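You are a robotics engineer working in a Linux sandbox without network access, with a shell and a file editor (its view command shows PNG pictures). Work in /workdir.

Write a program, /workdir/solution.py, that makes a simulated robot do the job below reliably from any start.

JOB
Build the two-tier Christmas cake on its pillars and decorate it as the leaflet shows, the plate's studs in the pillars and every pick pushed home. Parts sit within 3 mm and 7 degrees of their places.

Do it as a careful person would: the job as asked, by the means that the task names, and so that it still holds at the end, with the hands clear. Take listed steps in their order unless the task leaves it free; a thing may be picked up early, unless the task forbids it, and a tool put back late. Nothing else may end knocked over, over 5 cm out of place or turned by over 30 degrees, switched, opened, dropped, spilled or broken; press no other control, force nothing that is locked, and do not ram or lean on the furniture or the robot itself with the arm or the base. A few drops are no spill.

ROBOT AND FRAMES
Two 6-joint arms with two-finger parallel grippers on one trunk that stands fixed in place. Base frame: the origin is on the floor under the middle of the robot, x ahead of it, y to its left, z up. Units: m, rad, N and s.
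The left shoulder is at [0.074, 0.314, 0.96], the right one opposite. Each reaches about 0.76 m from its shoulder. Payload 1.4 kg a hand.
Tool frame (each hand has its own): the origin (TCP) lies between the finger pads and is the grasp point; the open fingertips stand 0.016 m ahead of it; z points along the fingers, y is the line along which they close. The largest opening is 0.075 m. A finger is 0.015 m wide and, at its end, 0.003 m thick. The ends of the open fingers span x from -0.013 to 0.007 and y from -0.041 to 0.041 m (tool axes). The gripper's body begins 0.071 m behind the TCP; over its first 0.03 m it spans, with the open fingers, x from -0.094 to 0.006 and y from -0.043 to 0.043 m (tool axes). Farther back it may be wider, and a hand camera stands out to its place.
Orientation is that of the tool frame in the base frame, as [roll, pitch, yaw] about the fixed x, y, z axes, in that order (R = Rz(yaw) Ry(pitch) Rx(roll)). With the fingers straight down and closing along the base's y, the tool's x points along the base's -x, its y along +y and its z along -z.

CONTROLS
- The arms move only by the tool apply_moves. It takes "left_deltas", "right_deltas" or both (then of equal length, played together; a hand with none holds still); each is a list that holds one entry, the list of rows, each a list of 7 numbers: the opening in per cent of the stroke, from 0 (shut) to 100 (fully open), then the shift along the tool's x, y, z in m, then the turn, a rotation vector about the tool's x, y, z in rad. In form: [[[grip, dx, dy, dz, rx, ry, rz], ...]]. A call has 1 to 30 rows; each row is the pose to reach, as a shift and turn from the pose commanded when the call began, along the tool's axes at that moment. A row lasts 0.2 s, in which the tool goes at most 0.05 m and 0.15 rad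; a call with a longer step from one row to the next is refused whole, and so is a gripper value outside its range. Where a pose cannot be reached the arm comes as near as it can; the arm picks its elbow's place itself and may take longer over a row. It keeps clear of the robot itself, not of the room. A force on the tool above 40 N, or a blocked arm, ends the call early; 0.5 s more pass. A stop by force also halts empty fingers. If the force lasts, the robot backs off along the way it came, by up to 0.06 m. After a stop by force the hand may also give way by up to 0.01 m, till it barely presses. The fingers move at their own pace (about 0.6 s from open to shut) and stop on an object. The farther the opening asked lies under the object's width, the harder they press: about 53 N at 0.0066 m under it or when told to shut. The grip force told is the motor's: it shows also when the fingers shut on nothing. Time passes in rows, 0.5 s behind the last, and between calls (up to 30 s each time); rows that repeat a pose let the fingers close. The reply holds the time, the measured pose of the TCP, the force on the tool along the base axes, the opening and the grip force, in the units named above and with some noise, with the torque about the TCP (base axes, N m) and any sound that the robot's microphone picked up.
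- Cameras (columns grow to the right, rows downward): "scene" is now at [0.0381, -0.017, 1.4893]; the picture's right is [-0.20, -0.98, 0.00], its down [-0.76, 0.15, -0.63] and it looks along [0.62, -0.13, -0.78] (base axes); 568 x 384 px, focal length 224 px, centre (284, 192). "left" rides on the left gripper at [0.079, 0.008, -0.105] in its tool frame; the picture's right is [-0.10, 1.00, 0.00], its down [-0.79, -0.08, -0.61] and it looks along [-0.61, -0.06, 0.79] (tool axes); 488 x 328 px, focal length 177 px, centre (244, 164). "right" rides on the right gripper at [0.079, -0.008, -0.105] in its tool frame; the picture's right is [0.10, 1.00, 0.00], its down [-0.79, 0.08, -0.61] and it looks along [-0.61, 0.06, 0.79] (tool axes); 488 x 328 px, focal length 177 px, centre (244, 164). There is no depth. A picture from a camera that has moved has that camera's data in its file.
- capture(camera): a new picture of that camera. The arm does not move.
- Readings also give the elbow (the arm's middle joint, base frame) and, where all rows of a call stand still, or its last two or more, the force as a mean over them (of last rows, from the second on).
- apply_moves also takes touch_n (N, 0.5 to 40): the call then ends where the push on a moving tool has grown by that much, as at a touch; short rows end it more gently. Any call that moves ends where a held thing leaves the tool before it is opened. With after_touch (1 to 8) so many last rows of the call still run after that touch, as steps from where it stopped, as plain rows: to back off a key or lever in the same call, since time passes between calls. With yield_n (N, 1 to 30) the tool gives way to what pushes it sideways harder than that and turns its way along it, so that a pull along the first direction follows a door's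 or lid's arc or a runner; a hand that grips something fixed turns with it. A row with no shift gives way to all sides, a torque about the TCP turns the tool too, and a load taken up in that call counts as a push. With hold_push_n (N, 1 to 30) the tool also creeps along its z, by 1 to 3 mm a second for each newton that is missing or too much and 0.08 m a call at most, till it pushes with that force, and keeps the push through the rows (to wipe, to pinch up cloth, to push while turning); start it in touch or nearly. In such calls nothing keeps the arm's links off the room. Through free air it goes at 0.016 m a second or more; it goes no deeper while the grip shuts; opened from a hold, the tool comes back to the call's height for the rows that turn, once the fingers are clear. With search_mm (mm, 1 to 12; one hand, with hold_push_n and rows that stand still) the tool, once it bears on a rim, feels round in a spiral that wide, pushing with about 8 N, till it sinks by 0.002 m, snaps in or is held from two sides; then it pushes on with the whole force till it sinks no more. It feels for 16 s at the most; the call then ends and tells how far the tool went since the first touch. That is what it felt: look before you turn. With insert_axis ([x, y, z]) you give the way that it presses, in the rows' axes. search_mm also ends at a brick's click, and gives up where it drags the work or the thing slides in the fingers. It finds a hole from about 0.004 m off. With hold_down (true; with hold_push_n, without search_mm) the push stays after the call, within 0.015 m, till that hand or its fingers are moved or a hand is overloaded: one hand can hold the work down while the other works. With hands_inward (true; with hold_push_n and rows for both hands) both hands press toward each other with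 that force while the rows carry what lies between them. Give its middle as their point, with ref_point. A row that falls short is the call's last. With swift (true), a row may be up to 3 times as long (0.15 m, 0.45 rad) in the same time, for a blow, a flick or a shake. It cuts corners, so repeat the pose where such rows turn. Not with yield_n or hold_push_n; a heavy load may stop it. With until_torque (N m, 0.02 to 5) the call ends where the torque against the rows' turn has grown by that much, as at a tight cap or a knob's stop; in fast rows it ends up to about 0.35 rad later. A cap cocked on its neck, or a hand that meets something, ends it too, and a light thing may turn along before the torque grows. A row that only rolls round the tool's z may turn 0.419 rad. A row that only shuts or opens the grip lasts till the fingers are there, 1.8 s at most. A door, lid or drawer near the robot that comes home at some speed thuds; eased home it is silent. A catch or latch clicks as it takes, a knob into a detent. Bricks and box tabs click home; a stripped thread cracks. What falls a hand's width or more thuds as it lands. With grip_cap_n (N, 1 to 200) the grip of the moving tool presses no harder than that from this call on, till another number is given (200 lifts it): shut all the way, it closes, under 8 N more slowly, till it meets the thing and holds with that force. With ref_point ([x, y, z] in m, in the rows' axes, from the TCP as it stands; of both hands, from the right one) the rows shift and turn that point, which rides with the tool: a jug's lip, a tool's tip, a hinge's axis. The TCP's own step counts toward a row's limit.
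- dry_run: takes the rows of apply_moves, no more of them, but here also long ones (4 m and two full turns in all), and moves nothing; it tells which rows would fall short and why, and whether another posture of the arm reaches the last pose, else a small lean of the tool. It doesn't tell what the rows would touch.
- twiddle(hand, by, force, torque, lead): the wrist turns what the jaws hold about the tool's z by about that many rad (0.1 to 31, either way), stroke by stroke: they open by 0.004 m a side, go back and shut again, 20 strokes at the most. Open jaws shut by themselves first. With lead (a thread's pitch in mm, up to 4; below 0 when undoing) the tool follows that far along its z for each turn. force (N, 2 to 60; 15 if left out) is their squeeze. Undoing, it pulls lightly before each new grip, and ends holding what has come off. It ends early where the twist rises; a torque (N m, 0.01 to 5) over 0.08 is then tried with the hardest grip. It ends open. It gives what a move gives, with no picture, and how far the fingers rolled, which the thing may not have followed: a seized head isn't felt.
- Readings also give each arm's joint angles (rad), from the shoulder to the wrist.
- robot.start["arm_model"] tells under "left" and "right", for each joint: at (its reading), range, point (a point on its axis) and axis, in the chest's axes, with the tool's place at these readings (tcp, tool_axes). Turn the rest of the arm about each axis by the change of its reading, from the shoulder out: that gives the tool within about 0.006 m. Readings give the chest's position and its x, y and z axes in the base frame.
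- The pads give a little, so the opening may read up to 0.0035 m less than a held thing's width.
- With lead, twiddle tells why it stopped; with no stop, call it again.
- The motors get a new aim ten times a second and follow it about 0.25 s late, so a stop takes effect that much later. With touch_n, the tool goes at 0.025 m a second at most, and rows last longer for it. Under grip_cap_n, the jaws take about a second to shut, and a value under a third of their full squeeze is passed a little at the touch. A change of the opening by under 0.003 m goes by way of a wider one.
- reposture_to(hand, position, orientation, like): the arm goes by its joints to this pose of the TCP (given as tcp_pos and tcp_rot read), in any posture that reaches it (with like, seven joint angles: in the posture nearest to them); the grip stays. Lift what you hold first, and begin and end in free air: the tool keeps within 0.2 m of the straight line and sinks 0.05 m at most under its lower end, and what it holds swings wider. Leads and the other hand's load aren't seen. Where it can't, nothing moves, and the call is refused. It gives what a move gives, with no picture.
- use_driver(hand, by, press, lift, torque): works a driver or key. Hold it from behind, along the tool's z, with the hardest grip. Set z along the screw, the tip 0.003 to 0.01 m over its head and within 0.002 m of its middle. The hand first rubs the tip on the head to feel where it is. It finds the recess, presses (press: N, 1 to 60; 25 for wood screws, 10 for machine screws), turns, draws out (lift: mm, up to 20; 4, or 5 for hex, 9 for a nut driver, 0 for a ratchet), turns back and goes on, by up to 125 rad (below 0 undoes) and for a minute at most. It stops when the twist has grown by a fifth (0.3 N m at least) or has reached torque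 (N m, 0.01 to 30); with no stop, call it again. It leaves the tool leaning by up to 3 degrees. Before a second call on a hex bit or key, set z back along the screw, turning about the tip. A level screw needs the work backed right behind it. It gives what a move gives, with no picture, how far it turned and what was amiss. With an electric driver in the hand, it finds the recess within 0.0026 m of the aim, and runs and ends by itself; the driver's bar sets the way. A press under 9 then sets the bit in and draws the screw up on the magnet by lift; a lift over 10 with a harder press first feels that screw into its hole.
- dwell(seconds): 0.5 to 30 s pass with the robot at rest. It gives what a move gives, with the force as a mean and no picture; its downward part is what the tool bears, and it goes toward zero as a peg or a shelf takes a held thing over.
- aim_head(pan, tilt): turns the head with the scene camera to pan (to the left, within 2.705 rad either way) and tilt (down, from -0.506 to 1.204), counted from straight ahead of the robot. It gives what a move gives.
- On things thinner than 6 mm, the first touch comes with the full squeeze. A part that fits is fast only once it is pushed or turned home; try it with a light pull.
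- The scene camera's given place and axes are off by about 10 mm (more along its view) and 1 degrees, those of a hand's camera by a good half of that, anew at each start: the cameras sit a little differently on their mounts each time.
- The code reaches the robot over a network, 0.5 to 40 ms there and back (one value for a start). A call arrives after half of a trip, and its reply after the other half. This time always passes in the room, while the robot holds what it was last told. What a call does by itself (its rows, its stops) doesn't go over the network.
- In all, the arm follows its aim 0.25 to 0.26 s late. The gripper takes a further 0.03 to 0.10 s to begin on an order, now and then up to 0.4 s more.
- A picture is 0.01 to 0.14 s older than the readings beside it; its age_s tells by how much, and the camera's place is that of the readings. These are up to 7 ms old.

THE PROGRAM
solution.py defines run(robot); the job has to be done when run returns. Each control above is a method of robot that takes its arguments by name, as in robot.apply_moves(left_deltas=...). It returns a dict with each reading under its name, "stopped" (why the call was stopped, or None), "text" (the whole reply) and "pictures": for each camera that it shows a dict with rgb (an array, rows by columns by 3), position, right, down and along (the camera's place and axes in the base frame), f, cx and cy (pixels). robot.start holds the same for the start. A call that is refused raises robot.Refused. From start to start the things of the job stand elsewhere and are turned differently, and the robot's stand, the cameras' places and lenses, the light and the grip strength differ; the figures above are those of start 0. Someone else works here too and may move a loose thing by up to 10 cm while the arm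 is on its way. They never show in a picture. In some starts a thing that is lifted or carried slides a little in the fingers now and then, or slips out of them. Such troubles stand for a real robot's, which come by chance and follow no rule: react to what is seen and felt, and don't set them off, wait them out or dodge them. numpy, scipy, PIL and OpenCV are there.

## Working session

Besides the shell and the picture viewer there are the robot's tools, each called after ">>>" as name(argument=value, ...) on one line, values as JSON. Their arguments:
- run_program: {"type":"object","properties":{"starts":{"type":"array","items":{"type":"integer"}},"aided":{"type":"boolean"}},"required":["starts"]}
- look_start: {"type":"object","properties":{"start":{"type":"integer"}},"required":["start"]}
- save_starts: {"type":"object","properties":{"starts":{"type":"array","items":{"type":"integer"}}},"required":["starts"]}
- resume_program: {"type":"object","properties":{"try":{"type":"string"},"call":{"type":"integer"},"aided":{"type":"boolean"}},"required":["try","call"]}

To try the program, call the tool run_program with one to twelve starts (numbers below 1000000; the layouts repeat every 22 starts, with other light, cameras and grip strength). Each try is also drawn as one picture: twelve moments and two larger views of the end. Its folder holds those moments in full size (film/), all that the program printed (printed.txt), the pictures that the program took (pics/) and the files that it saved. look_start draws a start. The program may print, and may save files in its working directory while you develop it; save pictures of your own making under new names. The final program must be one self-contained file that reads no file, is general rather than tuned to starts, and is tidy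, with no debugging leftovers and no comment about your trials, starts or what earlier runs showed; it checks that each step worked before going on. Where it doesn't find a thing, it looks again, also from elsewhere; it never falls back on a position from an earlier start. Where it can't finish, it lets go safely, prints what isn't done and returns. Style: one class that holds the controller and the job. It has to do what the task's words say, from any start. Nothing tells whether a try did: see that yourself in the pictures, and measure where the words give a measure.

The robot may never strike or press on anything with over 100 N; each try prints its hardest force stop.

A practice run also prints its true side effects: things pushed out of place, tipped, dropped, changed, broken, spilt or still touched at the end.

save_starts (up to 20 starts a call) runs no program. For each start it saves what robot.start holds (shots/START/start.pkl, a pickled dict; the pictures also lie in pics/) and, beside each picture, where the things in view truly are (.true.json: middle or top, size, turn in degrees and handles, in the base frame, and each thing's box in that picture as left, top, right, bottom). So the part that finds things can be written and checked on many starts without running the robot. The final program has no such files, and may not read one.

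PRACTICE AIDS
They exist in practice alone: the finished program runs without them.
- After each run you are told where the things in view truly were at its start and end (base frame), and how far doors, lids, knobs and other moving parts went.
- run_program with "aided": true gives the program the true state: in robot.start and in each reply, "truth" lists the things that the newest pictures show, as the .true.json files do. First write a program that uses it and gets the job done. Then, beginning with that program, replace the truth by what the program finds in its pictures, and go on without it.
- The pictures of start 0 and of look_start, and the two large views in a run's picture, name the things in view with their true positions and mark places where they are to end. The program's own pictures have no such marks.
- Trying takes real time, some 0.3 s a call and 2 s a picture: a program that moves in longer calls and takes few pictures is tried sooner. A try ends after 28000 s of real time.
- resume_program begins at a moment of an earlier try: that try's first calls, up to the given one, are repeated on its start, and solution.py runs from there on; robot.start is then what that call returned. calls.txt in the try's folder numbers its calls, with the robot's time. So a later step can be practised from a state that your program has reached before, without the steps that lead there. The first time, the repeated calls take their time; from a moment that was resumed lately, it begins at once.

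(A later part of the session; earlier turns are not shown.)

```bash
cd /workdir; cat src/c_pictures.py src/d_filter.py
```

```text
# ---------------------------------------------------------------- pictures

def likeness(colour, rgb):
    """How well pixels match one of the colours of the job, from 0 to 1."""
    red, green, blue = np.moveaxis(rgb + 2, -1, 0)
    warm, yellow = (red - green) / (red + green), (green - blue) / (green + blue)
    bright = np.maximum(red, green)
    if colour in ("icing", "white", "board"):
        return ramp(warm, 0.17, 0.12) * ramp(warm, -0.08, -0.04) * ramp(yellow, 0.17, 0.11) * ramp(bright, 55, 80)
    if colour == "red":
        return ramp(warm - 0.5 * yellow, 0.2, 0.32) * ramp(bright, 35, 55)
    if colour == "green":
        return ramp(warm, -0.06, -0.18)
    if colour == "gold":
        return ramp(yellow, 0.34, 0.46) * ramp(warm, 0, 0.05) * ramp(warm, 0.36, 0.3) * ramp(bright, 40, 60)
    if colour == "wood":
        return ramp(yellow - warm, 0.0, 0.04) * ramp(yellow, 0.1, 0.15) * ramp(yellow, 0.5, 0.42) * ramp(warm, 0.04, 0.08)
    return ramp(bright, 190, 150) * ramp(warm, 0.2, 0.13) * ramp(warm, -0.12, -0.06)


def border(colours, inner, outer):
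    """How much pairs of pixels look like the inside and outside of an outline; axis 0 goes with colours."""
    score = ramp(length(inner - outer), 4, 40)
    for colour in set(colours):
        rows = colours == colour
        a, b = inner[rows], outer[rows]
        lighter = (a.sum(-1) + 5) / (b.sum(-1) + 5)
        if colour == "hole":
            score[rows] *= ramp(lighter, 0.97, 0.88) * likeness("icing", b)
        elif colour == "dot":
            score[rows] *= ramp((a[..., 2] + 2) / (a[..., 0] + 2) - (b[..., 2] + 2) / (b[..., 0] + 2), -0.04, -0.15)
        elif colour == "dark":
            score[rows] *= likeness(colour, a) * np.maximum(ramp(lighter, 1.0, 0.85), 1 - likeness(colour, b))
        elif colour == "pin":
            score[rows] *= likeness("white", a) * (1 - likeness("white", b))
        elif colour == "side":
            score[rows] *= likeness("wood", a) * (1 - 0.5 * likeness("wood", b))
        elif colour == "wood":
            score[rows] *= likeness(colour, a) * ramp(lighter, 1.0, 1.15)
        else:
            inside, outside = likeness(colour, a), likeness(colour, b)
            unblurred = likeness(colour, np.maximum(1.5 * a - 0.5 * b, 0)) if colour in ("gold", "green", "red") else 0
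            score[rows] *= np.maximum(inside * (1 - 0.5 * outside), 0.4 * unblurred * (1 - outside))
    return score


def pixels(view, points):
    return points[..., :2] / np.maximum(points[..., 2:], MM) * view.focal + view.centre


def rays(view, uv):
    directions = np.c_[(uv - view.centre) / view.focal, np.ones(len(uv))]
    return directions / length(directions)[:, None]


def sample(view, uv, method=cv2.INTER_CUBIC):
    return cv2.remap(view.image, uv.astype("f4"), None, method, borderMode=cv2.BORDER_REPLICATE)


def in_view(view, uv, margin=3):
    return ((uv > margin) & (uv < np.array(view.image.shape[1::-1]) - 1 - margin)).all(-1)


def cast(directions, scene):
    """Distance and colour of what camera rays meet first; scene lists (solids, pose before the camera)."""
    nearest, colours = np.full(len(directions), np.inf), np.full(len(directions), "", "U8")
    for solids, T in scene:
        eye, local = inverse(T)[:3, 3], directions @ T[:3, :3]
        for body in solids:
            to_middle = body.middle - eye
            along = local @ to_middle
            rows = np.flatnonzero((to_middle @ to_middle - along ** 2 < body.radius ** 2) & (along > -body.radius))
            if len(rows):
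                rate = local[rows] @ body.planes[:, :3].T + 1e-12
                meets = -(body.planes[:, :3] @ eye + body.planes[:, 3]) / rate
                enters = np.where(rate < 0, meets, 0).max(1)
                hit = (enters < np.where(rate > 0, meets, np.inf).min(1)) & (enters < nearest[rows])
                nearest[rows[hit]], colours[rows[hit]] = enters[hit], body.colour
    return nearest, colours


def outline(view, solids, T, others):
    """Points along the visible outline of a thing, in its own frame, with their normals in the picture."""
    found = [np.zeros((0, 7))]
    for index, body in enumerate(solids):
        seen = place(T, body.points)
        if not body.traced or seen[:, 2].min() < 5 * MM:
            continue
        uv = pixels(view, seen)
        first = cv2.convexHull(uv.astype("f4"), returnPoints=False)[:, 0]
        second = np.roll(first, -1)
        sides = uv[second] - uv[first]
        spans = length(sides) + 1e-9
        ends = np.r_[0, np.cumsum(spans)]
        count = int(np.clip(ends[-1] / 2.5, 6, 260))
        marks = (np.arange(count) + 0.5) * ends[-1] / count
        k = np.searchsorted(ends, marks) - 1
        share = (marks - ends[k]) / spans[k]
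        near, far = (1 - share) / seen[first[k], 2], share / seen[second[k], 2]
        points = (body.points[first[k]].T * near + body.points[second[k]].T * far) / (near + far)
        depth = np.full(count, abs(cv2.contourArea(uv[first].astype("f4"))) / ends[-1] * 1.5)
        found.append(np.c_[points.T, sides[k, 1] / spans[k], -sides[k, 0] / spans[k], np.full(count, index), depth])
    found = np.vstack(found)
    found = found[in_view(view, pixels(view, place(T, found[:, :3])))]
    seen = place(T, found[:, :3])
    uv, normals, distance = pixels(view, seen), found[:, 3:5], length(seen)
    colours = np.array([solids[int(index)].colour for index in found[:, 5]], "U8")
    probes = np.vstack([rays(view, uv + gap * normals) for gap in (-np.minimum(found[:, 6:], 1.0), 0.1, 1.5)])
    own, shown = (column.reshape(3, -1) for column in cast(probes, [(solids, T)]))
    blocked = cast(probes, others)[0].reshape(3, -1).min(0)
    keep = ((shown[0] == colours) & (shown[1:] != colours).all(0) & (blocked > distance - 6 * MM)
            & (own.min(0) > distance - 25 * MM))
    return Record(points=found[keep, :3], normals=normals[keep], colours=colours[keep], depths=found[keep, 6])


def find_edges(view, uv, line, reach):
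    """The offset along each normal to the best edge within reach, and the trust in it."""
    steps = np.arange(-reach - 3, reach + 3.01, 0.5)
    probes = uv[:, None] + steps[:, None] * line.normals[:, None]
    tangents = line.normals[:, None, ::-1] * [1, -1]
    profile = sum(sample(view, probes + side * tangents) for side in (-0.8, 0, 0.8)) / 3
    slope = length(gaussian_filter1d(profile, 1.3, axis=1, order=1))
    peaks = (slope >= np.roll(slope, 1, 1)) & (slope > np.roll(slope, -1, 1)) & (abs(steps) <= reach)
    fitness = border(line.colours, np.roll(profile, 3, 1), np.roll(profile, -3, 1)) * peaks * in_view(view, probes, 2)
    rows = np.arange(len(uv))
    best = np.clip((fitness * np.exp(-0.5 * (steps / reach) ** 2)).argmax(1), 1, len(steps) - 2)
    before, peak, after = (slope[rows, best + side] for side in (-1, 0, 1))
    fraction = np.clip((before - after) / np.minimum(before - 2 * peak + after, -1e-6), -1, 1)
    return steps[best] + 0.25 * fraction, ramp(fitness[rows, best], 0.03, 0.4)


def pixel_motion(view, T, points):
    """How the pixels of a thing's points move with a twist of the thing."""
    seen = place(T, points)
    lens = np.zeros((len(points), 2, 3))
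    lens[:, 0, 0] = lens[:, 1, 1] = 1
    lens[:, :, 2] = -seen[:, :2] / seen[:, 2:]
    linear = (lens * view.focal / seen[:, 2, None, None]) @ T[:3, :3]
    return np.concatenate([linear, np.cross(points[:, None], linear)], 2)


def rate_moves(view, line, uv, step):
    """How well an outline fits the picture at each of its places uv (points by places), tried step pixels apart."""
    gap = np.clip(np.minimum(step, line.depths), 1.2, 8)[:, None, None] * line.normals[:, None]
    inner, outer = (sample(view, uv + side * gap, cv2.INTER_LINEAR) for side in (-1, 1))
    return (border(line.colours, inner, outer) * in_view(view, uv)).mean(0)


def thinned(line, count):
    rows = np.random.default_rng(0).permutation(len(line.points))[:count]
    return Record(**{key: column[rows] for key, column in vars(line).items()})


def scan(view, pieces, level, reach):
    """The best rating and shift of pieces (solids, pose before the camera) moved up to reach along the axes level."""
    lines = [outline(view, solids, T, []) for solids, T in pieces]
    for line, (_, T) in zip(lines, pieces):
        line.points = place(T, line.points)
    line = Record(**{key: np.concatenate([vars(line)[key] for line in lines]) for key in vars(lines[0])})
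    if len(line.points) < 8:
        return 0.0, np.zeros(2)
    line = thinned(line, 80)
    step = np.clip(np.median(line.depths) / 2, 1.5, 5)
    count = int(reach * view.focal / line.points[:, 2].mean() / step) + 1
    marks = np.linspace(-reach, reach, 2 * min(count, 25) + 1)
    shifts = np.array(list(product(marks, marks)))
    ratings = rate_moves(view, line, pixels(view, line.points[:, None] + shifts @ level.T), step)
    return ratings.max(), shifts[ratings.argmax()]


def search_outline(view, line, T, spread):
    """The likeliest twist of a thing under a wide prior, by repeated sampling about the best guesses."""
    random = np.random.default_rng(0)
    line, root = thinned(line, 90), np.linalg.cholesky(spread)
    uv, motion = pixels(view, place(T, line.points)), pixel_motion(view, T, line.points)
    guesses = random.normal(size=(2000, 6)) * 1.3
    for _ in range(5):
        moves = (motion @ root @ guesses.T).transpose(0, 2, 1)
        scatter = np.median((moves * line.normals[:, None]).sum(2).std(1))
        fitness = rate_moves(view, line, uv[:, None] + moves, 0.6 * scatter) - 0.008 * (guesses ** 2).sum(1)
        best = guesses[np.argsort(-fitness)[:15]]
        noise = random.multivariate_normal(np.zeros(6), 0.5 * np.cov(best.T), 600)
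        guesses = np.vstack([best, best[random.integers(15, size=600)] + noise])
    return root @ best[:4].mean(0)


def fit_outline(view, solids, T, others, spread):
    """Fits a thing expected at T before the camera, with the twist covariance spread, to the picture."""
    line = outline(view, solids, T, others)
    if len(line.points) < 8:
        return None
    across = np.einsum("ni,nij->nj", line.normals, pixel_motion(view, T, line.points))
    unsure = np.percentile(np.sqrt(((across @ spread) * across).sum(1)), 80)
    twist = np.r_[search_outline(view, line, T, spread) if unsure > 1.3 else np.zeros(6), 0.0]
    prior = np.zeros((7, 7))
    prior[:6, :6], prior[6, 6] = np.linalg.inv(spread), 1 / 0.15 ** 2  # the last unknown is the blur's bias
    for reach in (4.0, 2.5, 2.0) if unsure > 1.3 else (2.5, 2.0):
        guess = T @ from_twist(twist)
        if unsure > 1.3:
            line = outline(view, solids, guess, others)
            if len(line.points) < 8:
                return None
        uv = pixels(view, place(guess, line.points))
        offsets, trust = find_edges(view, uv, line, reach)
        slopes = np.einsum("ni,nij->nj", line.normals, pixel_motion(view, guess, line.points))
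        slopes = np.c_[slopes, np.ones(len(uv))]
        measured = offsets + slopes[:, :6] @ twist[:6]
        for scale in (reach / 2, reach / 3, reach / 4, reach / 4):
            misses = measured - slopes @ twist
            weights = trust / (1 + (misses / scale) ** 2) ** 1.5 / 0.5 ** 2
            information = slopes.T @ (slopes * weights[:, None])
            twist = np.linalg.solve(information + prior, slopes.T @ (weights * measured))
    agrees = (trust * (abs(measured - slopes @ twist) < 0.8))[~np.isin(line.colours, ("pin", "dot"))]
    if len(agrees) < 8:
        return None
    after = np.linalg.inv(np.linalg.inv(information + prior)[:6, :6])
    return Record(information=after - prior[:6, :6], pull=after @ twist[:6], twist=twist[:6], support=agrees.mean(),
                  count=len(agrees), surprise=np.sqrt(twist[:6] @ prior[:6, :6] @ twist[:6]))


class Trouble(Exception):
    """A step did not go as it should."""


class CakeBuilder:
    """The estimate of the scene, the control of the arms and the job."""

    def __init__(self, robot):
        self.robot = robot
        self.things, self.seated = {}, {}
        self.covariance = np.zeros((0, 0))
        self.arms = {hand: self.make_arm(hand) for hand in HANDS}
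        self.add("head", None, pose(), np.zeros(6))
        self.add("scene camera", "head", pose(), spread((8, 8, 12), 1.0))
        for hand, arm in self.arms.items():
            self.add(hand + " arm", None, pose(), np.r_[JOINT_ERROR, JOINT_PLAY])
            self.things[hand + " arm"].hand = hand
            self.add(hand, hand + " arm", pose((-MM, 0, -4 * MM)), spread(2.5, 0.3))
            self.add(hand + " camera", hand, arm.mount, spread((4, 4, 6.5), 0.45))
        self.take_reading(robot.start)

    # ------------------------------------------------------------ arms

    def make_arm(self, hand):
        start = self.robot.start
        model, chest = start["arm_model"][hand], pose(start["chest position"], np.transpose(start["chest axes"]))
        axes = np.array(model["axis"])[JOINTS] @ chest[:3, :3].T
        tool = pose(model["tcp"], Rotation.from_matrix(np.transpose(model["tool_axes"])).as_matrix())
        read = self.read_pose(start, hand)
        return Record(home=np.array(model["at"])[JOINTS], limits=np.array(model["range"])[JOINTS], tool=chest @ tool,
                      points=place(chest, np.array(model["point"])[JOINTS]), axes=axes / length(axes)[:, None],
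                      mount=inverse(read) @ self.camera_pose(start["pictures"][hand]), command=read, grip=100.0,
                      joints=np.array(start[hand + "_joint angles"])[JOINTS], errors=np.zeros(12), opening=None,
                      bias=np.zeros(6), sense=np.zeros(6), push=np.zeros(3), load=None)

    @staticmethod
    def read_pose(reply, hand):
        return pose(reply[hand + "_tcp_pos"], Rotation.from_euler("xyz", reply[hand + "_tcp_rot"]).as_matrix())

    @staticmethod
    def camera_pose(picture):
        axes = np.c_[picture["right"], picture["down"], picture["along"]]
        return pose(picture["position"], Rotation.from_matrix(axes).as_matrix())

    def chain(self, hand, joints):
        """The tool's pose at these joint angles, and each joint's point and axis."""
        arm, T, points, axes = self.arms[hand], np.eye(4), [], []
        for point, axis, angle in zip(arm.points, arm.axes, joints - arm.home):
            points.append(place(T, point))
            axes.append(T[:3, :3] @ axis)
            R = rotation(axis * angle)
            T = T @ pose(point - R @ point, R)
        return T @ arm.tool, np.array(points), np.array(axes)

    def solve(self, hand, goal, joints):
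        """Joint angles near the given ones that bring the tool to goal, and the distance left."""
        limits = self.arms[hand].limits
        for _ in range(40):
            T, points, axes = self.chain(hand, joints)
            miss = np.r_[goal[:3, 3] - T[:3, 3], 0.3 * rotation_vector(goal @ inverse(T))]
            if length(miss) < 1e-5:
                break
            slopes = np.vstack([np.cross(axes, T[:3, 3] - points).T, 0.3 * axes.T])
            step = np.linalg.solve(slopes.T @ slopes + 1e-5 * np.eye(6), slopes.T @ miss)
            joints = np.clip(joints + step * min(1, 0.4 / abs(step).max()), *limits.T)
        return joints, length(miss)

    def joint_error(self, hand):
        return self.arms[hand].errors.reshape(2, 6).sum(0)

    def true_chain(self, hand):
        return self.chain(hand, self.arms[hand].joints + self.joint_error(hand))

    def take_reading(self, reply):
        self.reading = reply
        for hand, arm in self.arms.items():
            joints = np.array(reply[hand + "_joint angles"])[JOINTS]
            self.note_joints(hand, (joints + self.solve(hand, self.read_pose(reply, hand), joints)[0]) / 2)
            if reply[hand + "_opening"] != arm.opening:
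                arm.opening = reply[hand + "_opening"]
                self.things[hand].solids = hand_solids(round(arm.opening / MM, 1))

    def note_joints(self, hand, joints):
        """Follows the arm's readings; the play in a joint is drawn anew as far as that joint has moved."""
        arm = self.arms[hand]
        kept = np.exp(-np.maximum(abs(joints - arm.joints) - 0.001, 0) / 0.02)
        arm.joints = joints
        arm.errors[6:] *= kept
        rows = self.things[hand + " arm"].rows[6:]
        self.covariance[rows] *= kept[:, None]
        self.covariance[:, rows] *= kept
        self.covariance[rows, rows] += (1 - kept ** 2) * JOINT_PLAY ** 2

    # ------------------------------------------------------------ the filter

    def add(self, name, parent, T, sigmas, solids=()):
        rows = len(self.covariance) + np.arange(len(sigmas))
        self.covariance = np.pad(self.covariance, (0, len(sigmas)))
        self.things[name] = Record(rows=rows, solids=solids, hand=None)
        self.reset(name, parent, T, sigmas)

    def reset(self, name, parent, T, sigmas):
        """Forgets what was known of a thing and takes it to be at T on parent."""
        thing = self.things[name]
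        thing.parent, thing.T = parent, T
        self.covariance[thing.rows] = self.covariance[:, thing.rows] = 0
        self.loosen(name, sigmas)

    def loosen(self, name, sigmas, frame=None):
        """Grows less sure of a thing's pose; sigmas go by its own axes or by those of another frame."""
        rows = self.things[name].rows
        root = np.diag(sigmas) if frame is None else adjoint(inverse(self.world(name)) @ frame) * sigmas
        self.covariance[np.ix_(rows, rows)] += root @ root.T

    def world(self, name):
        if name is None:
            return np.eye(4)
        thing = self.things[name]
        return self.true_chain(thing.hand)[0] if thing.hand else self.world(thing.parent) @ thing.T

    def sensitivity(self, name):
        """How a thing's twist in the base frame depends on the filter's state."""
        if name is None:
            return np.zeros((6, len(self.covariance)))
        thing = self.things[name]
        slopes = self.sensitivity(thing.parent)
        if thing.hand:
            _, points, axes = self.true_chain(thing.hand)
            slopes[:, thing.rows] = np.tile(np.vstack([np.cross(points, axes).T, axes.T]), 2)
        else:
            slopes[:, thing.rows] = adjoint(self.world(name))
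        return slopes

    def relative(self, name, other):
        """How a thing's twist against another, in its own frame, depends on the filter's state."""
        return adjoint(inverse(self.world(name))) @ (self.sensitivity(name) - self.sensitivity(other))

    def attach(self, name, parent):
        """From now on the thing moves with parent."""
        thing = self.things[name]
        change = np.eye(len(self.covariance))
        change[thing.rows] = self.relative(name, parent)
        self.covariance = change @ self.covariance @ change.T
        thing.parent, thing.T = parent, inverse(self.world(parent)) @ self.world(name)

    def doubt(self, name, other):
        """The covariance of a thing's twist against another."""
        slopes = self.relative(name, other)
        return slopes @ self.covariance @ slopes.T + np.diag(MODEL_ERROR ** 2)

    def correct(self, name, other, information, pull):
        """Takes in a measurement of a thing's twist against another, given in information form."""
        before = self.doubt(name, other)
        after = np.linalg.inv(np.linalg.inv(before) + information)
        gain = self.covariance @ self.relative(name, other).T @ np.linalg.inv(before)
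        self.covariance -= gain @ (before - after) @ gain.T
        self.covariance = (self.covariance + self.covariance.T) / 2
        step = gain @ after @ pull
        for thing in self.things.values():
            if thing.hand:
                self.arms[thing.hand].errors += step[thing.rows]
            else:
                thing.T = thing.T @ from_twist(step[thing.rows])

    def constrain(self, name, other, T, sigmas):
        """Takes in that a thing lies at T on another."""
        twist = to_twist(inverse(self.world(name)) @ self.world(other) @ T)
        self.correct(name, other, np.diag(sigmas ** -2.0), twist / sigmas ** 2)

    def family(self, name):
        """A thing and all that it carries."""
        return [name] + [kin for other, thing in self.things.items() if thing.parent == name for kin in self.family(other)]

    # ------------------------------------------------------------ seeing

    def picture(self, camera):
        return self.make_view(camera, self.robot.capture(camera=camera)["pictures"][camera])

    def make_view(self, camera, picture):
        T = self.camera_pose(picture)
        if camera == "scene":
            self.things["head"].T = T
        else:
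            arm = self.arms[camera]
            self.note_joints(camera, self.solve(camera, T @ inverse(arm.mount), arm.joints)[0])
        return Record(camera=camera + " camera", image=picture["rgb"].astype("f4"), focal=picture["f"],
                      centre=np.array([picture["cx"], picture["cy"]]) - 0.5)

    def fit(self, view, name):
        """Fits a thing's outline about its expected pose; None if it should not show in this view."""
        to_camera = inverse(self.world(view.camera))
        others = [(thing.solids, to_camera @ self.world(other)) for other, thing in self.things.items()
                  if other != name and thing.solids]
        return fit_outline(view, self.things[name].solids, to_camera @ self.world(name), others,
                           self.doubt(name, view.camera))

    def observe(self, view, name, support):
        """True if the thing was found and taken in, False if it is missing, None if it cannot be told."""
        result = self.fit(view, name)
        if result is None:
            return None
        if result.support < support or result.surprise > 7:
            return False
        self.correct(name, view.camera, result.information, result.pull)
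        return True

    def search(self, view, name, guesses, reach):
        """Looks for a standing thing within reach of the guessed poses and takes it in if it is there."""
        thing, to_camera, kin = self.things[name], inverse(self.world(view.camera)), self.family(name)
        carried = [(self.things[other].solids, inverse(self.world(name)) @ self.world(other)) for other in kin[1:]]
        marks = [body for body in thing.solids if body.colour in ("hole", "dot")]
        saved = self.covariance.copy(), thing.T

        def ranked(solids, guesses, reach):
            rows = []
            for T in guesses:
                pieces = [(bodies, to_camera @ T @ own) for bodies, own in [(solids, np.eye(4)), *carried]]
                rating, shift = scan(view, pieces, to_camera[:3, :2], reach)
                rows.append((rating, shifted(T, [*shift, 0])))
            return sorted(rows, key=lambda row: -row[0])

        def tried(T):
            self.reset(name, None, T, spread((6, 6, 0.2), (0.05, 0.05, 5)))
            return self.fit(view, name) or Record(support=0)

        free = [row for row in ranked(thing.solids, guesses, reach)
                if self.gap(place(row[1], [0.01 * UP]), (*kin, "table")) > 0.03]
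        if not free:
            return False
        T = max(free[:4], key=lambda row: row[0] + tried(row[1]).support)[1]
        result = tried(T)
        if result.support and len(marks) > 1:
            turns = [T @ from_twist(result.twist) @ pose(turn=turn * DEG * UP) for turn in range(-60, 60, 3)]
            result = tried(upright(T[:3, 3], yaw_of(ranked(marks, turns, 1.5 * MM)[0][1])))
        if result.support < 0.6:
            self.covariance, thing.T = saved
            return False
        self.loosen(name, spread((50, 50, 0), (0, 0, 10)))
        self.correct(name, view.camera, result.information, result.pull)
        return True

    def align(self, view):
        """Brings a camera roughly into line with all that stands before it, taken as one body."""
        to_camera = inverse(self.world(view.camera))
        roots = [name for name in STANDING if self.things[name].parent is None]
        nearest = min(roots, key=lambda name: length((to_camera @ self.world(name))[:3, 3] - (0, 0, 0.2)))
        solids = [moved(body, inverse(self.world(nearest)) @ self.world(name))
                  for root in roots for name in self.family(root) for body in self.things[name].solids]
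        others = [(self.things[name].solids, to_camera @ self.world(name)) for hand in HANDS for name in self.family(hand)]
        result = fit_outline(view, solids, to_camera @ self.world(nearest), others, 1.5 * self.doubt(nearest, view.camera))
        self.notes += ' ALL:%d/%.2f/%.1f' % (result.count, result.support, result.surprise) if result else ''
        if result and result.support > 0.4:
            self.correct(nearest, view.camera, result.information / 60, result.pull / 60)

    def take_in(self, view):
        """Fits all things to a picture, the clear ones first; tells for those in view whether they were found."""
        hand, found = view.camera.split()[0], {}
        if hand in HANDS and self.arms[hand].opening > 0.01:
            self.observe(view, hand, 0.6)
        self.align(view)
        names = [name for name, thing in self.things.items() if thing.solids and name not in HANDS]
        for support in (0.7, 0.5):
            found.update({name: self.observe(view, name, support) for name in names})
            names = [name for name in names if found[name] is False]
        return found

    def look(self, *cameras):
        """Takes a picture with each camera; tells which things were found in any of them."""
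        views = [self.picture(camera) for camera in cameras]
        return {name for view in views for name, found in self.take_in(view).items() if found}
```

```bash
cd /workdir; cat src/e_motion.py src/f_survey.py
```

```text
    # ------------------------------------------------------------ moving

    def reach(self, hand, goal):
        """Motor angles that put the hand truly at goal, and how much farther the arm could stretch there."""
        arm = self.arms[hand]
        flange = goal @ inverse(self.things[hand].T)
        outward = place(flange, (0, 0, -0.19)) - arm.points[0]
        if length(outward) > 0.62:
            return None, -1.0
        near = np.array([-np.arctan2(outward[1], outward[0]), 0.6, 1.5, 0.2, np.pi / 2, 0])
        joints, miss = self.solve(hand, flange, near)
        motors = joints - self.joint_error(hand)
        _, shoulder, elbow, wrist, *_ = self.chain(hand, motors)[1]
        if miss > 1e-4 or np.minimum(motors - arm.limits[:, 0], arm.limits[:, 1] - motors).min() < 0.05:
            return None, -1.0
        return motors, length(elbow - shoulder) + length(wrist - elbow) - length(wrist - shoulder)

    def joints_for(self, hand, goal, spare=8 * MM):
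        motors, left = self.reach(hand, goal)
        return motors if left > spare else None

    def hand_at(self, hand, motors):
        return self.chain(hand, motors + self.joint_error(hand))[0] @ self.things[hand].T

    def command(self, tracks, **options):
        """Sends each hand's list of poses as rows."""
        rows, before = [], [self.arms[hand].command for hand in tracks]
        for poses in zip(*tracks.values()):
            steps = np.array([to_twist(inverse(A) @ B) for A, B in zip(before, poses)])
            count = int(max(length(steps[:, :3]).max() / 0.048, length(steps[:, 3:]).max() / 0.14)) + 1
            rows += [[A @ from_twist(step * (k + 1) / count) for A, step in zip(before, steps)] for k in range(count)]
            before = poses
        for first in range(0, len(rows), 30):
            deltas = {}
            for hand, poses in zip(tracks, zip(*rows[first:first + 30])):
                arm = self.arms[hand]
                deltas[hand + "_deltas"] = [[[arm.grip, *to_twist(inverse(arm.command) @ T).tolist()] for T in poses]]
                arm.command = poses[-1]
            self.take_reading(self.robot.apply_moves(**deltas, **options))
            if self.reading["stopped"]:
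                for hand in tracks:
                    self.arms[hand].command = self.chain(hand, self.arms[hand].joints)[0]
                raise Trouble(f"the robot was stopped: {self.reading['stopped']}")

    def leading(self, hand, path):
        """Poses that lead the soft joints along path, against their sag, their friction and the hand's push."""
        arm, poses = self.arms[hand], []
        old_lead = self.solve(hand, arm.command, arm.joints)[0] - arm.joints
        shares = np.r_[eased(6), np.ones(len(path))]
        for joints, step, share in zip(path, np.diff([arm.joints, *path], axis=0), shares):
            T, points, axes = self.chain(hand, joints)
            arm.sense = np.clip(arm.sense + step / 0.001, -1, 1)
            lead = arm.bias + arm.sense * JOINT_FRICTION + np.cross(axes, T[:3, 3] - points) @ arm.push / JOINT_STIFFNESS
            poses.append(self.chain(hand, joints + share * lead + (1 - share) * old_lead)[0])
        return poses + poses[-1:] * 3

    def follow(self, paths, learn=0.7):
        """Takes the motors along their paths and learns a share of what they fall short by."""
        self.command({hand: self.leading(hand, path) for hand, path in paths.items()})
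        for hand, path in paths.items():
            arm = self.arms[hand]
            arm.bias = np.clip(arm.bias + learn * (path[-1] - arm.joints), -MOST_BIAS, MOST_BIAS)

    def track(self, hand, poses):
        """Motor angles that take the hand truly through poses."""
        path, near = [], self.arms[hand].joints
        for T in poses:
            near, miss = self.solve(hand, T @ inverse(self.things[hand].T), near)
            if miss > 3 * MM:
                raise Trouble(f"the {hand} hand cannot reach that far")
            path.append(near - self.joint_error(hand))
        return path

    def slide(self, hand, goal, step=0.015, learn=0.7):
        """Moves straight to goal; returns how far the hand stays from it."""
        self.follow({hand: self.track(hand, between(self.world(hand), goal, step))}, learn)
        return goal[:3, 3] - self.world(hand)[:3, 3]

    def creep(self, goals, step=1.5 * MM, way=-UP, most=7 * MM, point=(0, 0, 0), gain=0.5):
        """Takes a point of each hand along way to its goal in steps that each correct the last.

        False if a hand is held back by more than most.
        """
        def lead(hand):
            return way @ (self.arms[hand].command - self.world(hand))[:3, 3]

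        first = {hand: lead(hand) for hand in goals}
        left = np.mean([way @ (place(goal, point) - place(self.world(hand), point)) for hand, goal in goals.items()])
        marks = np.linspace(left, 0, max(int(abs(left) / step), 2) + 2)
        for mark, next_mark in zip(marks, marks[1:]):
            rows = {}
            for hand, goal in goals.items():
                here, sent = self.world(hand), self.arms[hand].command
                miss = place(goal, point) - mark * way - place(here, point)
                axes = rotation(0.6 * gain * rotation_vector(goal @ inverse(here))) @ sent[:3, :3]
                rows[hand] = [pose(place(sent, point) + (mark - next_mark) * way + gain * miss - axes @ point, axes)]
            self.command(rows)
            if any(lead(hand) - first[hand] > most for hand in goals):
                return False
        return True

    def set_grip(self, hand, opening, force=None):
        """Opens or shuts the fingers to a width in m."""
        arm = self.arms[hand]
        arm.grip = float(np.clip(opening / 0.075 * 100, 0, 100))
        self.command({hand: [arm.command] * (8 if force else 2)}, **({"grip_cap_n": force} if force else {}))

    # ------------------------------------------------------------ keeping clear

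    def gap(self, points, skip, most=0.04):
        for name, thing in self.things.items():
            if thing.solids and name not in skip:
                most = distance_to(thing.solids, place(inverse(self.world(name)), points), most)
        return most

    def hand_points(self, hand, loaded=True):
        arm = self.arms[hand]
        points = hand_skin(round(arm.opening / MM))
        if arm.load and loaded:
            return np.vstack([points, place(self.things[arm.load].T, part_skin(kind_of(arm.load)))])
        return points

    def room(self, hand, T, skip=()):
        """The free room round a hand and its load if the hand were at T."""
        return self.gap(place(T, self.hand_points(hand)), (hand, self.arms[hand].load, *skip))

    def raised(self, hand, T, height):
        """Motor angles for the hand above T, drawn toward the shoulder as far as that needs."""
        inward = (self.arms[hand].points[0] - T[:3, 3]) * [1, 1, 0]
        for pull in np.arange(0, 0.2, 0.02):
            joints = self.joints_for(hand, shifted(T, max(height - T[2, 3], 0) * UP + pull * inward / length(inward)))
            if joints is not None:
                return joints
        return None

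    def way(self, hand, corners):
        path = []
        for first, second in zip(corners, corners[1:]):
            span = length((self.hand_at(hand, second) - self.hand_at(hand, first))[:3, 3])
            span = max(span, 0.3 * abs(second - first).max())
            if span > MM or second is corners[-1]:
                path += [first + share * (second - first) for share in eased(6 + int(span / 0.028))]
        return path

    def route(self, hand, goal, skip):
        """Motor angles along the lowest way to goal that keeps clear of everything, or None."""
        start, end, here = self.arms[hand].joints, self.joints_for(hand, goal, 2 * MM), self.world(hand)
        if end is None:
            raise Trouble(f"the {hand} hand cannot reach that far")
        ends = [(T[:3, 3], self.room(hand, T, skip=skip) - 3 * MM) for T in (here, goal)]
        best = Record(path=None, lack=0.015)
        for height in (None, 0.9, 0.94, 0.98, 1.02, 1.06, 1.1, 1.15):
            via = [self.raised(hand, T, height) for T in (here, goal)] if height else []
            if any(joints is None for joints in via):
                continue
            path, lack = self.way(hand, [start, *via, end]), 0
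            for T in (self.hand_at(hand, joints) for joints in path):
                wanted = min(0.03, *(room + 0.2 * length(T[:3, 3] - point) for point, room in ends))
                lack = max(lack, wanted - self.room(hand, T, skip=skip))
                if lack > best.lack:
                    break
            if lack < best.lack:
                best = Record(path=path, lack=lack)
            if lack <= 0:
                break
        return best.path

    def apart(self, hand, T, other_pose):
        """The room between a hand at T and the other hand at other_pose."""
        return distance_to(hand_solids(60), place(inverse(other_pose) @ T, self.hand_points(hand)), 0.06)

    def travel(self, hand, goal, first=True):
        """Goes to goal on a clear way; a hand that goes first has the other one make room for it."""
        other = OTHER[hand]
        path = self.route(hand, goal, HANDS if first else ())
        if path is None:
            raise Trouble(f"there is no clear way for the {hand} hand")
        if first and min(self.apart(hand, self.hand_at(hand, joints), self.world(other)) for joints in path) < 0.04:
            self.park(other)
        self.follow({hand: path})

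    def outward(self, hand, point):
        """The bearing of a point from the arm's base."""
        x, y, _ = point - self.arms[hand].points[0]
        return np.arctan2(y, x)

    def park(self, hand):
        side = SIDE[hand]
        T = pose((0.3, 0.52 * side, 1.04), hand_axes(0.7 * side, 25 * DEG))
        if length((T - self.world(hand))[:3, 3]) > 0.04:
            self.travel(hand, T, False)

    def watch(self, hand, point, busy=()):
        """Brings a hand's camera to look across at point, clear of the other hand's poses listed in busy."""
        side, mount = SIDE[hand], self.things[hand + " camera"].T[:3, 3]
        for distance, tilt, swing in product((0.22, 0.26, 0.3, 0.36), (30, 38, 46, 54), (40, 25, 10)):
            bearing, rise = self.outward(hand, point) - side * swing * DEG, (72 - tilt) * DEG
            axes = hand_axes(bearing + side * 30 * DEG, tilt * DEG)
            T = pose(point + distance * polar(-np.cos(rise), bearing, np.sin(rise)) - axes @ mount, axes)
            if (self.joints_for(hand, T) is not None and self.room(hand, T) > 0.03
                    and all(self.apart(hand, T, B) > 0.045 for B in busy)):
                return self.travel(hand, T, False)
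        return self.park(hand)

    # ------------------------------------------------------------ finding things

    def furnish(self):
        """Enters the things of the job, as yet far off the table."""
        self.add("table", None, pose(TABLE_Z * UP), np.zeros(6), furniture(0.25))
        for count, name in enumerate(STANDING):
            self.add(name, None, pose((2 + count, 0, TABLE_Z + STANDING[name] * MM)), np.zeros(6), MODELS[name])
        for name, (x, y, z, yaw) in BLOCK_HOLES.items():
            self.add(name, "block", upright(np.array([x, y, z]) * MM, yaw * DEG), spread((0.7, 0.7, 0.3), (1, 1, 2)),
                     MODELS[kind_of(name)])

    def locate(self, view, name):
        """Finds a standing thing where it was, else near there, else anywhere on the table."""
        T = self.world(name)
        if self.observe(view, name, 0.75):
            return True
        turns = np.arange(-180, 180, 15) * DEG if name == "block" else np.zeros(1)
        near = [T @ pose(turn=turn * UP) for turn in turns if abs(turn) < 65 * DEG]
        anywhere = [upright((x, y, T[2, 3]), turn) for x in (0.47, 0.69) for y in np.arange(-0.44, 0.45, 0.22) for turn in turns]
        return self.search(view, name, near, 0.115) or self.search(view, name, anywhere, 0.115)

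    def survey(self):
        """With the arms out of the way, finds all that stands on the table; the head turns for what is missing."""
        for hand in HANDS:
            self.park(hand)
        missing = [name for name in STANDING if self.things[name].parent is None]
        for pan, tilt in ((0, 0.9), (0.35, 1.0), (-0.35, 1.0), (0, 0.7)):
            self.take_reading(self.robot.aim_head(pan=pan, tilt=tilt))
            view = self.picture("scene")
            missing = [name for name in missing if not self.locate(view, name)]
            if not missing:
                return self.measure_edge(view)
        raise Trouble(f"the {missing[0]} cannot be found")

    def measure_edge(self, view):
        """Finds the table's near edge on the right, where the picture grows lighter from the floor to the top."""
        xs = np.arange(0.2, 0.46, 0.004)
        grid = np.array([[(x, y, TABLE_Z) for x in xs] for y in np.linspace(-0.35, -0.05, 21)])
        light = np.median(sample(view, pixels(view, place(inverse(self.world(view.camera)), grid)))[..., 0], axis=0)
        self.table_edge = xs[gaussian_filter1d(light, 1.5, order=1).argmax()]
        self.things["table"].solids = furniture(self.table_edge - 0.02)

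    def see(self, names, *cameras):
        """Looks, twice if need be, and insists on finding the named things."""
        for _ in range(2):
            found = self.look(*cameras)
            names = [name for name in names if name not in found]
            if not names:
                return
            for name in names:
                self.loosen(name, spread(4, 5) if self.things[name].parent else spread((5, 5, 0.5), (0, 0, 3)))
        raise Trouble(f"the {names[0]} is not seen where it should be")
```

```bash
cd /workdir; cat src/g_job.py src/i_order.py
```

```text
    # ------------------------------------------------------------ parts that one hand takes

    def hardship(self, hand, T, rise, opening, skip):
        """What it costs that the hand at T, and rise above it, is short of room or of reach."""
        spare = min(self.reach(hand, shifted(T, z * UP))[1] for z in (0, rise))
        if spare < 4 * MM:
            return np.inf
        points = hand_skin(round(opening / MM))
        room = min(self.gap(place(backed(T, back), points), (*skip, *HANDS)) for back in (0, 0.02, 0.04))
        return np.inf if room < MM else 40 * max(0.01 - room, 0) + 40 * max(0.02 - spare, 0)

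    def askew(self, hand, T):
        """How far the hand's camera side is turned from facing the arm's base."""
        x, y, _ = T[:3, 1]
        return abs(wrap(np.arctan2(-x, y) - self.outward(hand, T[:3, 3])))

    def grasps(self, name):
        """The ways to hold a part: hand, grasp (in the part's frame) and cost."""
        kind, thing = KINDS[kind_of(name)], self.things[name]
        if thing.parent in HANDS:
            return [(thing.parent, inverse(thing.T), 0.0)]
        found = []
        for hand, tilt, (turn, point) in product(HANDS, np.arange(15, 71, 5) * DEG, kind.holds):
            axes = hand_axes(turn * DEG, tilt)
            grasp = pose((point - axes @ kind.pad) * MM, axes)
            askew = self.askew(hand, self.world(name) @ grasp)
            if askew < 65 * DEG:
                found.append((hand, grasp, tilt + 0.7 * askew ** 2))
        return found

    def plan(self, names, carrier, seat):
        """The best part, hand, grasp and turn of the seat for filling a seat on carrier."""
        kind, base, options, known = KINDS[kind_of(names[0])], self.world(carrier), [], {}
        seats = [seat @ pose(turn=spin * DEG * UP) for spin in range(0, 360, kind.period)]
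        for name in names:
            for (hand, grasp, cost), turned_seat in product(self.grasps(name), seats):
                askew = self.askew(hand, base @ turned_seat @ grasp)
                if askew < 65 * DEG:
                    options.append(Record(name=name, hand=hand, grasp=grasp, carrier=carrier, seat=turned_seat,
                                          cost=cost + 0.7 * askew ** 2))
        best = Record(cost=np.inf)
        for option in sorted(options, key=lambda option: option.cost):
            ends = [(self.world(option.name), kind.draw + 15), (base @ option.seat, kind.pin + 20)]
            if self.things[option.name].parent in HANDS:
                ends = [(shifted(base @ option.seat, 5 * MM * UP), kind.pin + 12)]
            for T, rise in ends:
                if option.cost < best.cost:
                    key = option.hand, (T @ option.grasp).round(4).tobytes()
                    if key not in known:
                        known[key] = self.hardship(option.hand, T @ option.grasp, rise * MM, kind.opening * MM, [option.name])
                    option.cost += known[key]
            best = min(best, option, key=lambda option: option.cost)
        if best.cost == np.inf:
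            raise Trouble(f"no hand can take the {kind_of(names[0])} to its place")
        return best

    def grips(self, hand, name):
        least, most = KINDS[kind_of(name)].width
        return least * MM < self.arms[hand].opening < most * MM

    def pick(self, plan):
        name, hand, kind = plan.name, plan.hand, KINDS[kind_of(plan.name)]

        def goal(back):
            self.see([name], hand)
            return backed(self.world(name) @ plan.grasp, back)

        if self.world(name)[1, 3] * SIDE[hand] < 0:
            self.park(OTHER[hand])
        self.set_grip(hand, kind.opening * MM)
        self.travel(hand, backed(self.world(name) @ plan.grasp, 0.07))
        self.slide(hand, goal(0.035))
        self.slide(hand, goal(0.015))
        grasp = goal(0)
        way = (grasp - backed(grasp, 1))[:3, 3]
        for _ in range(3):
            if not self.creep({hand: grasp}, 2.5 * MM, way / length(way)):
                raise Trouble(f"the fingers do not get round the {name}")
            grasp = goal(0)
            self.say('at grasp', to_twist(inverse(grasp) @ self.world(hand)) * [1e3, 1e3, 1e3, 57, 57, 57])
            if length((grasp - self.world(hand))[:3, 3]) < 1.8 * MM:
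                break
        self.set_grip(hand, 0, kind.force)
        self.loosen(name, spread(0.7, (1.5, 1.5, 5)))
        if not self.grips(hand, name):
            raise Trouble(f"the fingers have shut to {self.arms[hand].opening / MM:.0f} mm on the {name}")
        self.attach(name, hand)
        self.arms[hand].load = name
        self.look(hand)
        self.slide(hand, shifted(self.world(hand), (kind.draw + 15) * MM * UP), 0.006)
        self.slacken(hand, 1)
        self.see([name], hand)
        self.say('in hand', self.arms[hand].opening * 1e3, to_twist(plan.grasp @ self.things[name].T) * [1e3, 1e3, 1e3, 57, 57, 57], self.truth_of(name))

    def slacken(self, hand, amount):
        """Allows for the load having slid or swung between the pads."""
        self.loosen(self.arms[hand].load, amount * spread((1, 0.2, 1), (0.7, 2.5, 0.7)), self.world(hand))

    def insert(self, plan):
        name, hand, kind, carrier = plan.name, plan.hand, KINDS[kind_of(plan.name)], plan.carrier
        other, end = OTHER[hand], -kind.pin * MM * UP

        def goal(height):
            """The hand's pose with the end of the pin at height over the hole."""
            return self.world(carrier) @ plan.seat @ pose(height * MM * UP - end) @ inverse(self.things[name].T)

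        def lower(height, step, most, gain=0.5):
            self.creep({hand: goal(height)}, step * MM, most=most * MM, point=place(self.things[name].T, end), gain=gain)

        def look():
            """How far the end of the pin is seen to be beside the hole and over its mouth, in mm."""
            self.slacken(hand, 0.3)
            self.see([name, carrier], hand, other)
            T = inverse(self.world(carrier) @ plan.seat) @ self.world(name)
            self.say('tip', place(T, end) * 1e3, 'lean', rotation_vector(T) / DEG, self.reading[hand + '_force'], self.truth_of(name))
            x, y, z = place(T, end) / MM
            return np.hypot(x, y), z

        self.travel(hand, goal(20))
        self.watch(other, place(self.world(carrier) @ plan.seat, 0.02 * UP), [goal(-kind.pin), goal(20)])
        self.slacken(hand, 1)
        for _ in range(4):
            look()
            self.slide(hand, goal(14))
            look()
            lower(6, 1.5, 7)
            if look()[0] > 2:
                lower(4, 0.6, 7)
                look()
            lower(-5, 1.5, 12)
            self.loosen(carrier, YIELDING)
            beside, over = look()
            if over < -2.5 or beside < 1.3:
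                break
            self.slide(hand, goal(20))
            self.loosen(carrier, YIELDING)
        else:
            raise Trouble(f"the {name} does not find its hole")
        for _ in range(4):
            clear = distance_to(self.things[carrier].solids, place(inverse(self.world(carrier)) @ goal(-kind.pin),
                                                                   self.hand_points(hand, loaded=False)), 2 * MM)
            depth = min(kind.pin + 1, kind.pin + clear / MM)
            lower(-depth, 3, 14)
            self.loosen(carrier, YIELDING)
            if look()[1] < 1.8 - depth:
                break
        self.release(hand, carrier)
        self.loosen(carrier, YIELDING)
        self.see([name], hand, other)
        self.tell(name, to_twist(inverse(plan.seat) @ self.things[name].T) * [1e3, 1e3, 1e3, 57, 57, 57], self.truth_of(name))
        self.confirm(name, carrier, plan.seat)

    def release(self, hand, carrier):
        """Leaves the load on carrier and backs off."""
        name = self.arms[hand].load
        self.attach(name, carrier)
        self.arms[hand].load = None
        self.set_grip(hand, KINDS[kind_of(name)].opening * MM)
        self.slide(hand, backed(self.world(hand), 0.04))
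        self.loosen(name, spread(0.7, 1.5))

    def confirm(self, name, carrier, seat):
        """Takes a part as seated if that is how it is seen."""
        off = inverse(self.world(carrier) @ seat) @ self.world(name)
        if length(off[:2, 3]) > 3 * MM or off[2, 3] > 2.2 * MM or lean_of(off) > 6 * DEG:
            raise Trouble(f"the {name} is not home")
        self.seated[name] = seat
        self.constrain(name, carrier, seat @ pose(turn=yaw_of(off) * UP), spread(0.5, (0.7, 0.7, 20)))

    def fill(self, kind, carrier, seat):
        """Puts a part of a kind into a seat; one that has left the block goes before the others."""
        names = [name for name in self.things if kind_of(name) == kind and name not in self.seated]
        names = [name for name in names if self.things[name].parent != "block"] or names
        plan = self.plan(names, carrier, seat)
        self.tell(plan.name, plan.hand, 'tilt %.0f cost %.2f' % (180 - lean_of(plan.grasp) / DEG, plan.cost), self.reading['time'])
        if not self.arms[plan.hand].load:
            self.pick(plan)
            plan = self.plan([plan.name], carrier, seat)
        self.insert(plan)

    # ------------------------------------------------------------ the order of work, and setbacks

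    def back_off(self):
        """Notes what the hands have lost and takes them out of close quarters."""
        for hand, arm in self.arms.items():
            arm.push = np.zeros(3)
            if arm.load:
                self.set_grip(hand, 0, KINDS[kind_of(arm.load)].force)
                if arm.opening < 5 * MM:
                    self.tell('LOST', arm.load, self.truth_of(arm.load))
                    self.attach(arm.load, None)
                    self.lost, arm.load = arm.load, None
            if not arm.load and arm.opening < 0.035:
                self.set_grip(hand, 0.044)
            for _ in range(6):
                here = self.world(hand)
                if self.room(hand, here, HANDS) > 0.012:
                    break
                self.slide(hand, shifted(here, 0.02 * UP) if arm.load else backed(here, 0.025))

    def recover(self, name):
        """Looks for a part that has left the fingers in the holes where it may have stayed."""
        last = self.world(name)
        holes = [("block", pose(np.array(hole[:3]) * MM)) for hole in BLOCK_HOLES.values()]
        holes += [("cake", pose(hole * MM)) for hole in (CENTRE_HOLE, *HOLLY_HOLES, *PILLAR_HOLES)]
        carrier, seat = min(holes, key=lambda hole: length((self.world(hole[0]) @ hole[1] - last)[:2, 3]))
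        self.reset(name, carrier, upright(seat[:3, 3], yaw_of(inverse(self.world(carrier)) @ last)), spread((1, 1, 5), (3, 3, 15)))
        self.watch("left", self.world(name)[:3, 3])
        self.see([name], "left")

    def persist(self, step, *arguments):
        """Does a step; after a setback it takes stock and begins that step again."""
        for attempt in range(ATTEMPTS):
            try:
                if attempt:
                    self.back_off()
                    self.survey()
                    if self.lost:
                        self.recover(self.lost)
                        self.lost = None
                return step(*arguments)
            except Trouble as trouble:
                print(f"Setback: {trouble}.")
                self.tell('TROUBLE', trouble, self.reading['time'])
                self.checkpoint('trouble%d' % self.robot.calls)
        raise Trouble("it went wrong too often")

    def size_up(self):
        """Finds all things, and brings each arm into line with the large cake."""
        self.survey()
        for hand in HANDS[::-1]:
            self.watch(hand, place(self.world("cake"), CENTRE_HOLE * MM))
            self.see(["cake"], hand)

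    def set_plate(self):
        if self.things["plate"].parent is None:
            self.watch("right", self.world("plate")[:3, 3])
            view = self.picture("right")
            self.take_in(view)
            if not self.search(view, "plate", [self.world("plate")], 0.01):
                raise Trouble("the plate is not seen where it should be")
        self.fill("plate", "cake", pose((CAKE_TOP + PILLAR_TOP) * MM * UP))

    def build(self):
        self.lost = None
        self.furnish()
        self.persist(self.size_up)
        for kind, holes in (("tree", [CENTRE_HOLE]), ("holly", HOLLY_HOLES), ("pillar", PILLAR_HOLES)):
            self.checkpoint(kind)
            for hole in sorted(holes, key=lambda hole: -length(place(self.world("cake"), hole * MM) - self.arms["left"].points[0])):
                self.persist(self.fill, kind, "cake", pose(hole * MM))
        self.checkpoint('plate')
        self.persist(self.set_plate)
        self.checkpoint('small')
        self.persist(self.stack)
        self.checkpoint('flake')
        self.persist(self.fill, "snowflake", "small cake", pose(SMALL_TOP * MM * UP))
        for hand in HANDS:
            self.park(hand)
```

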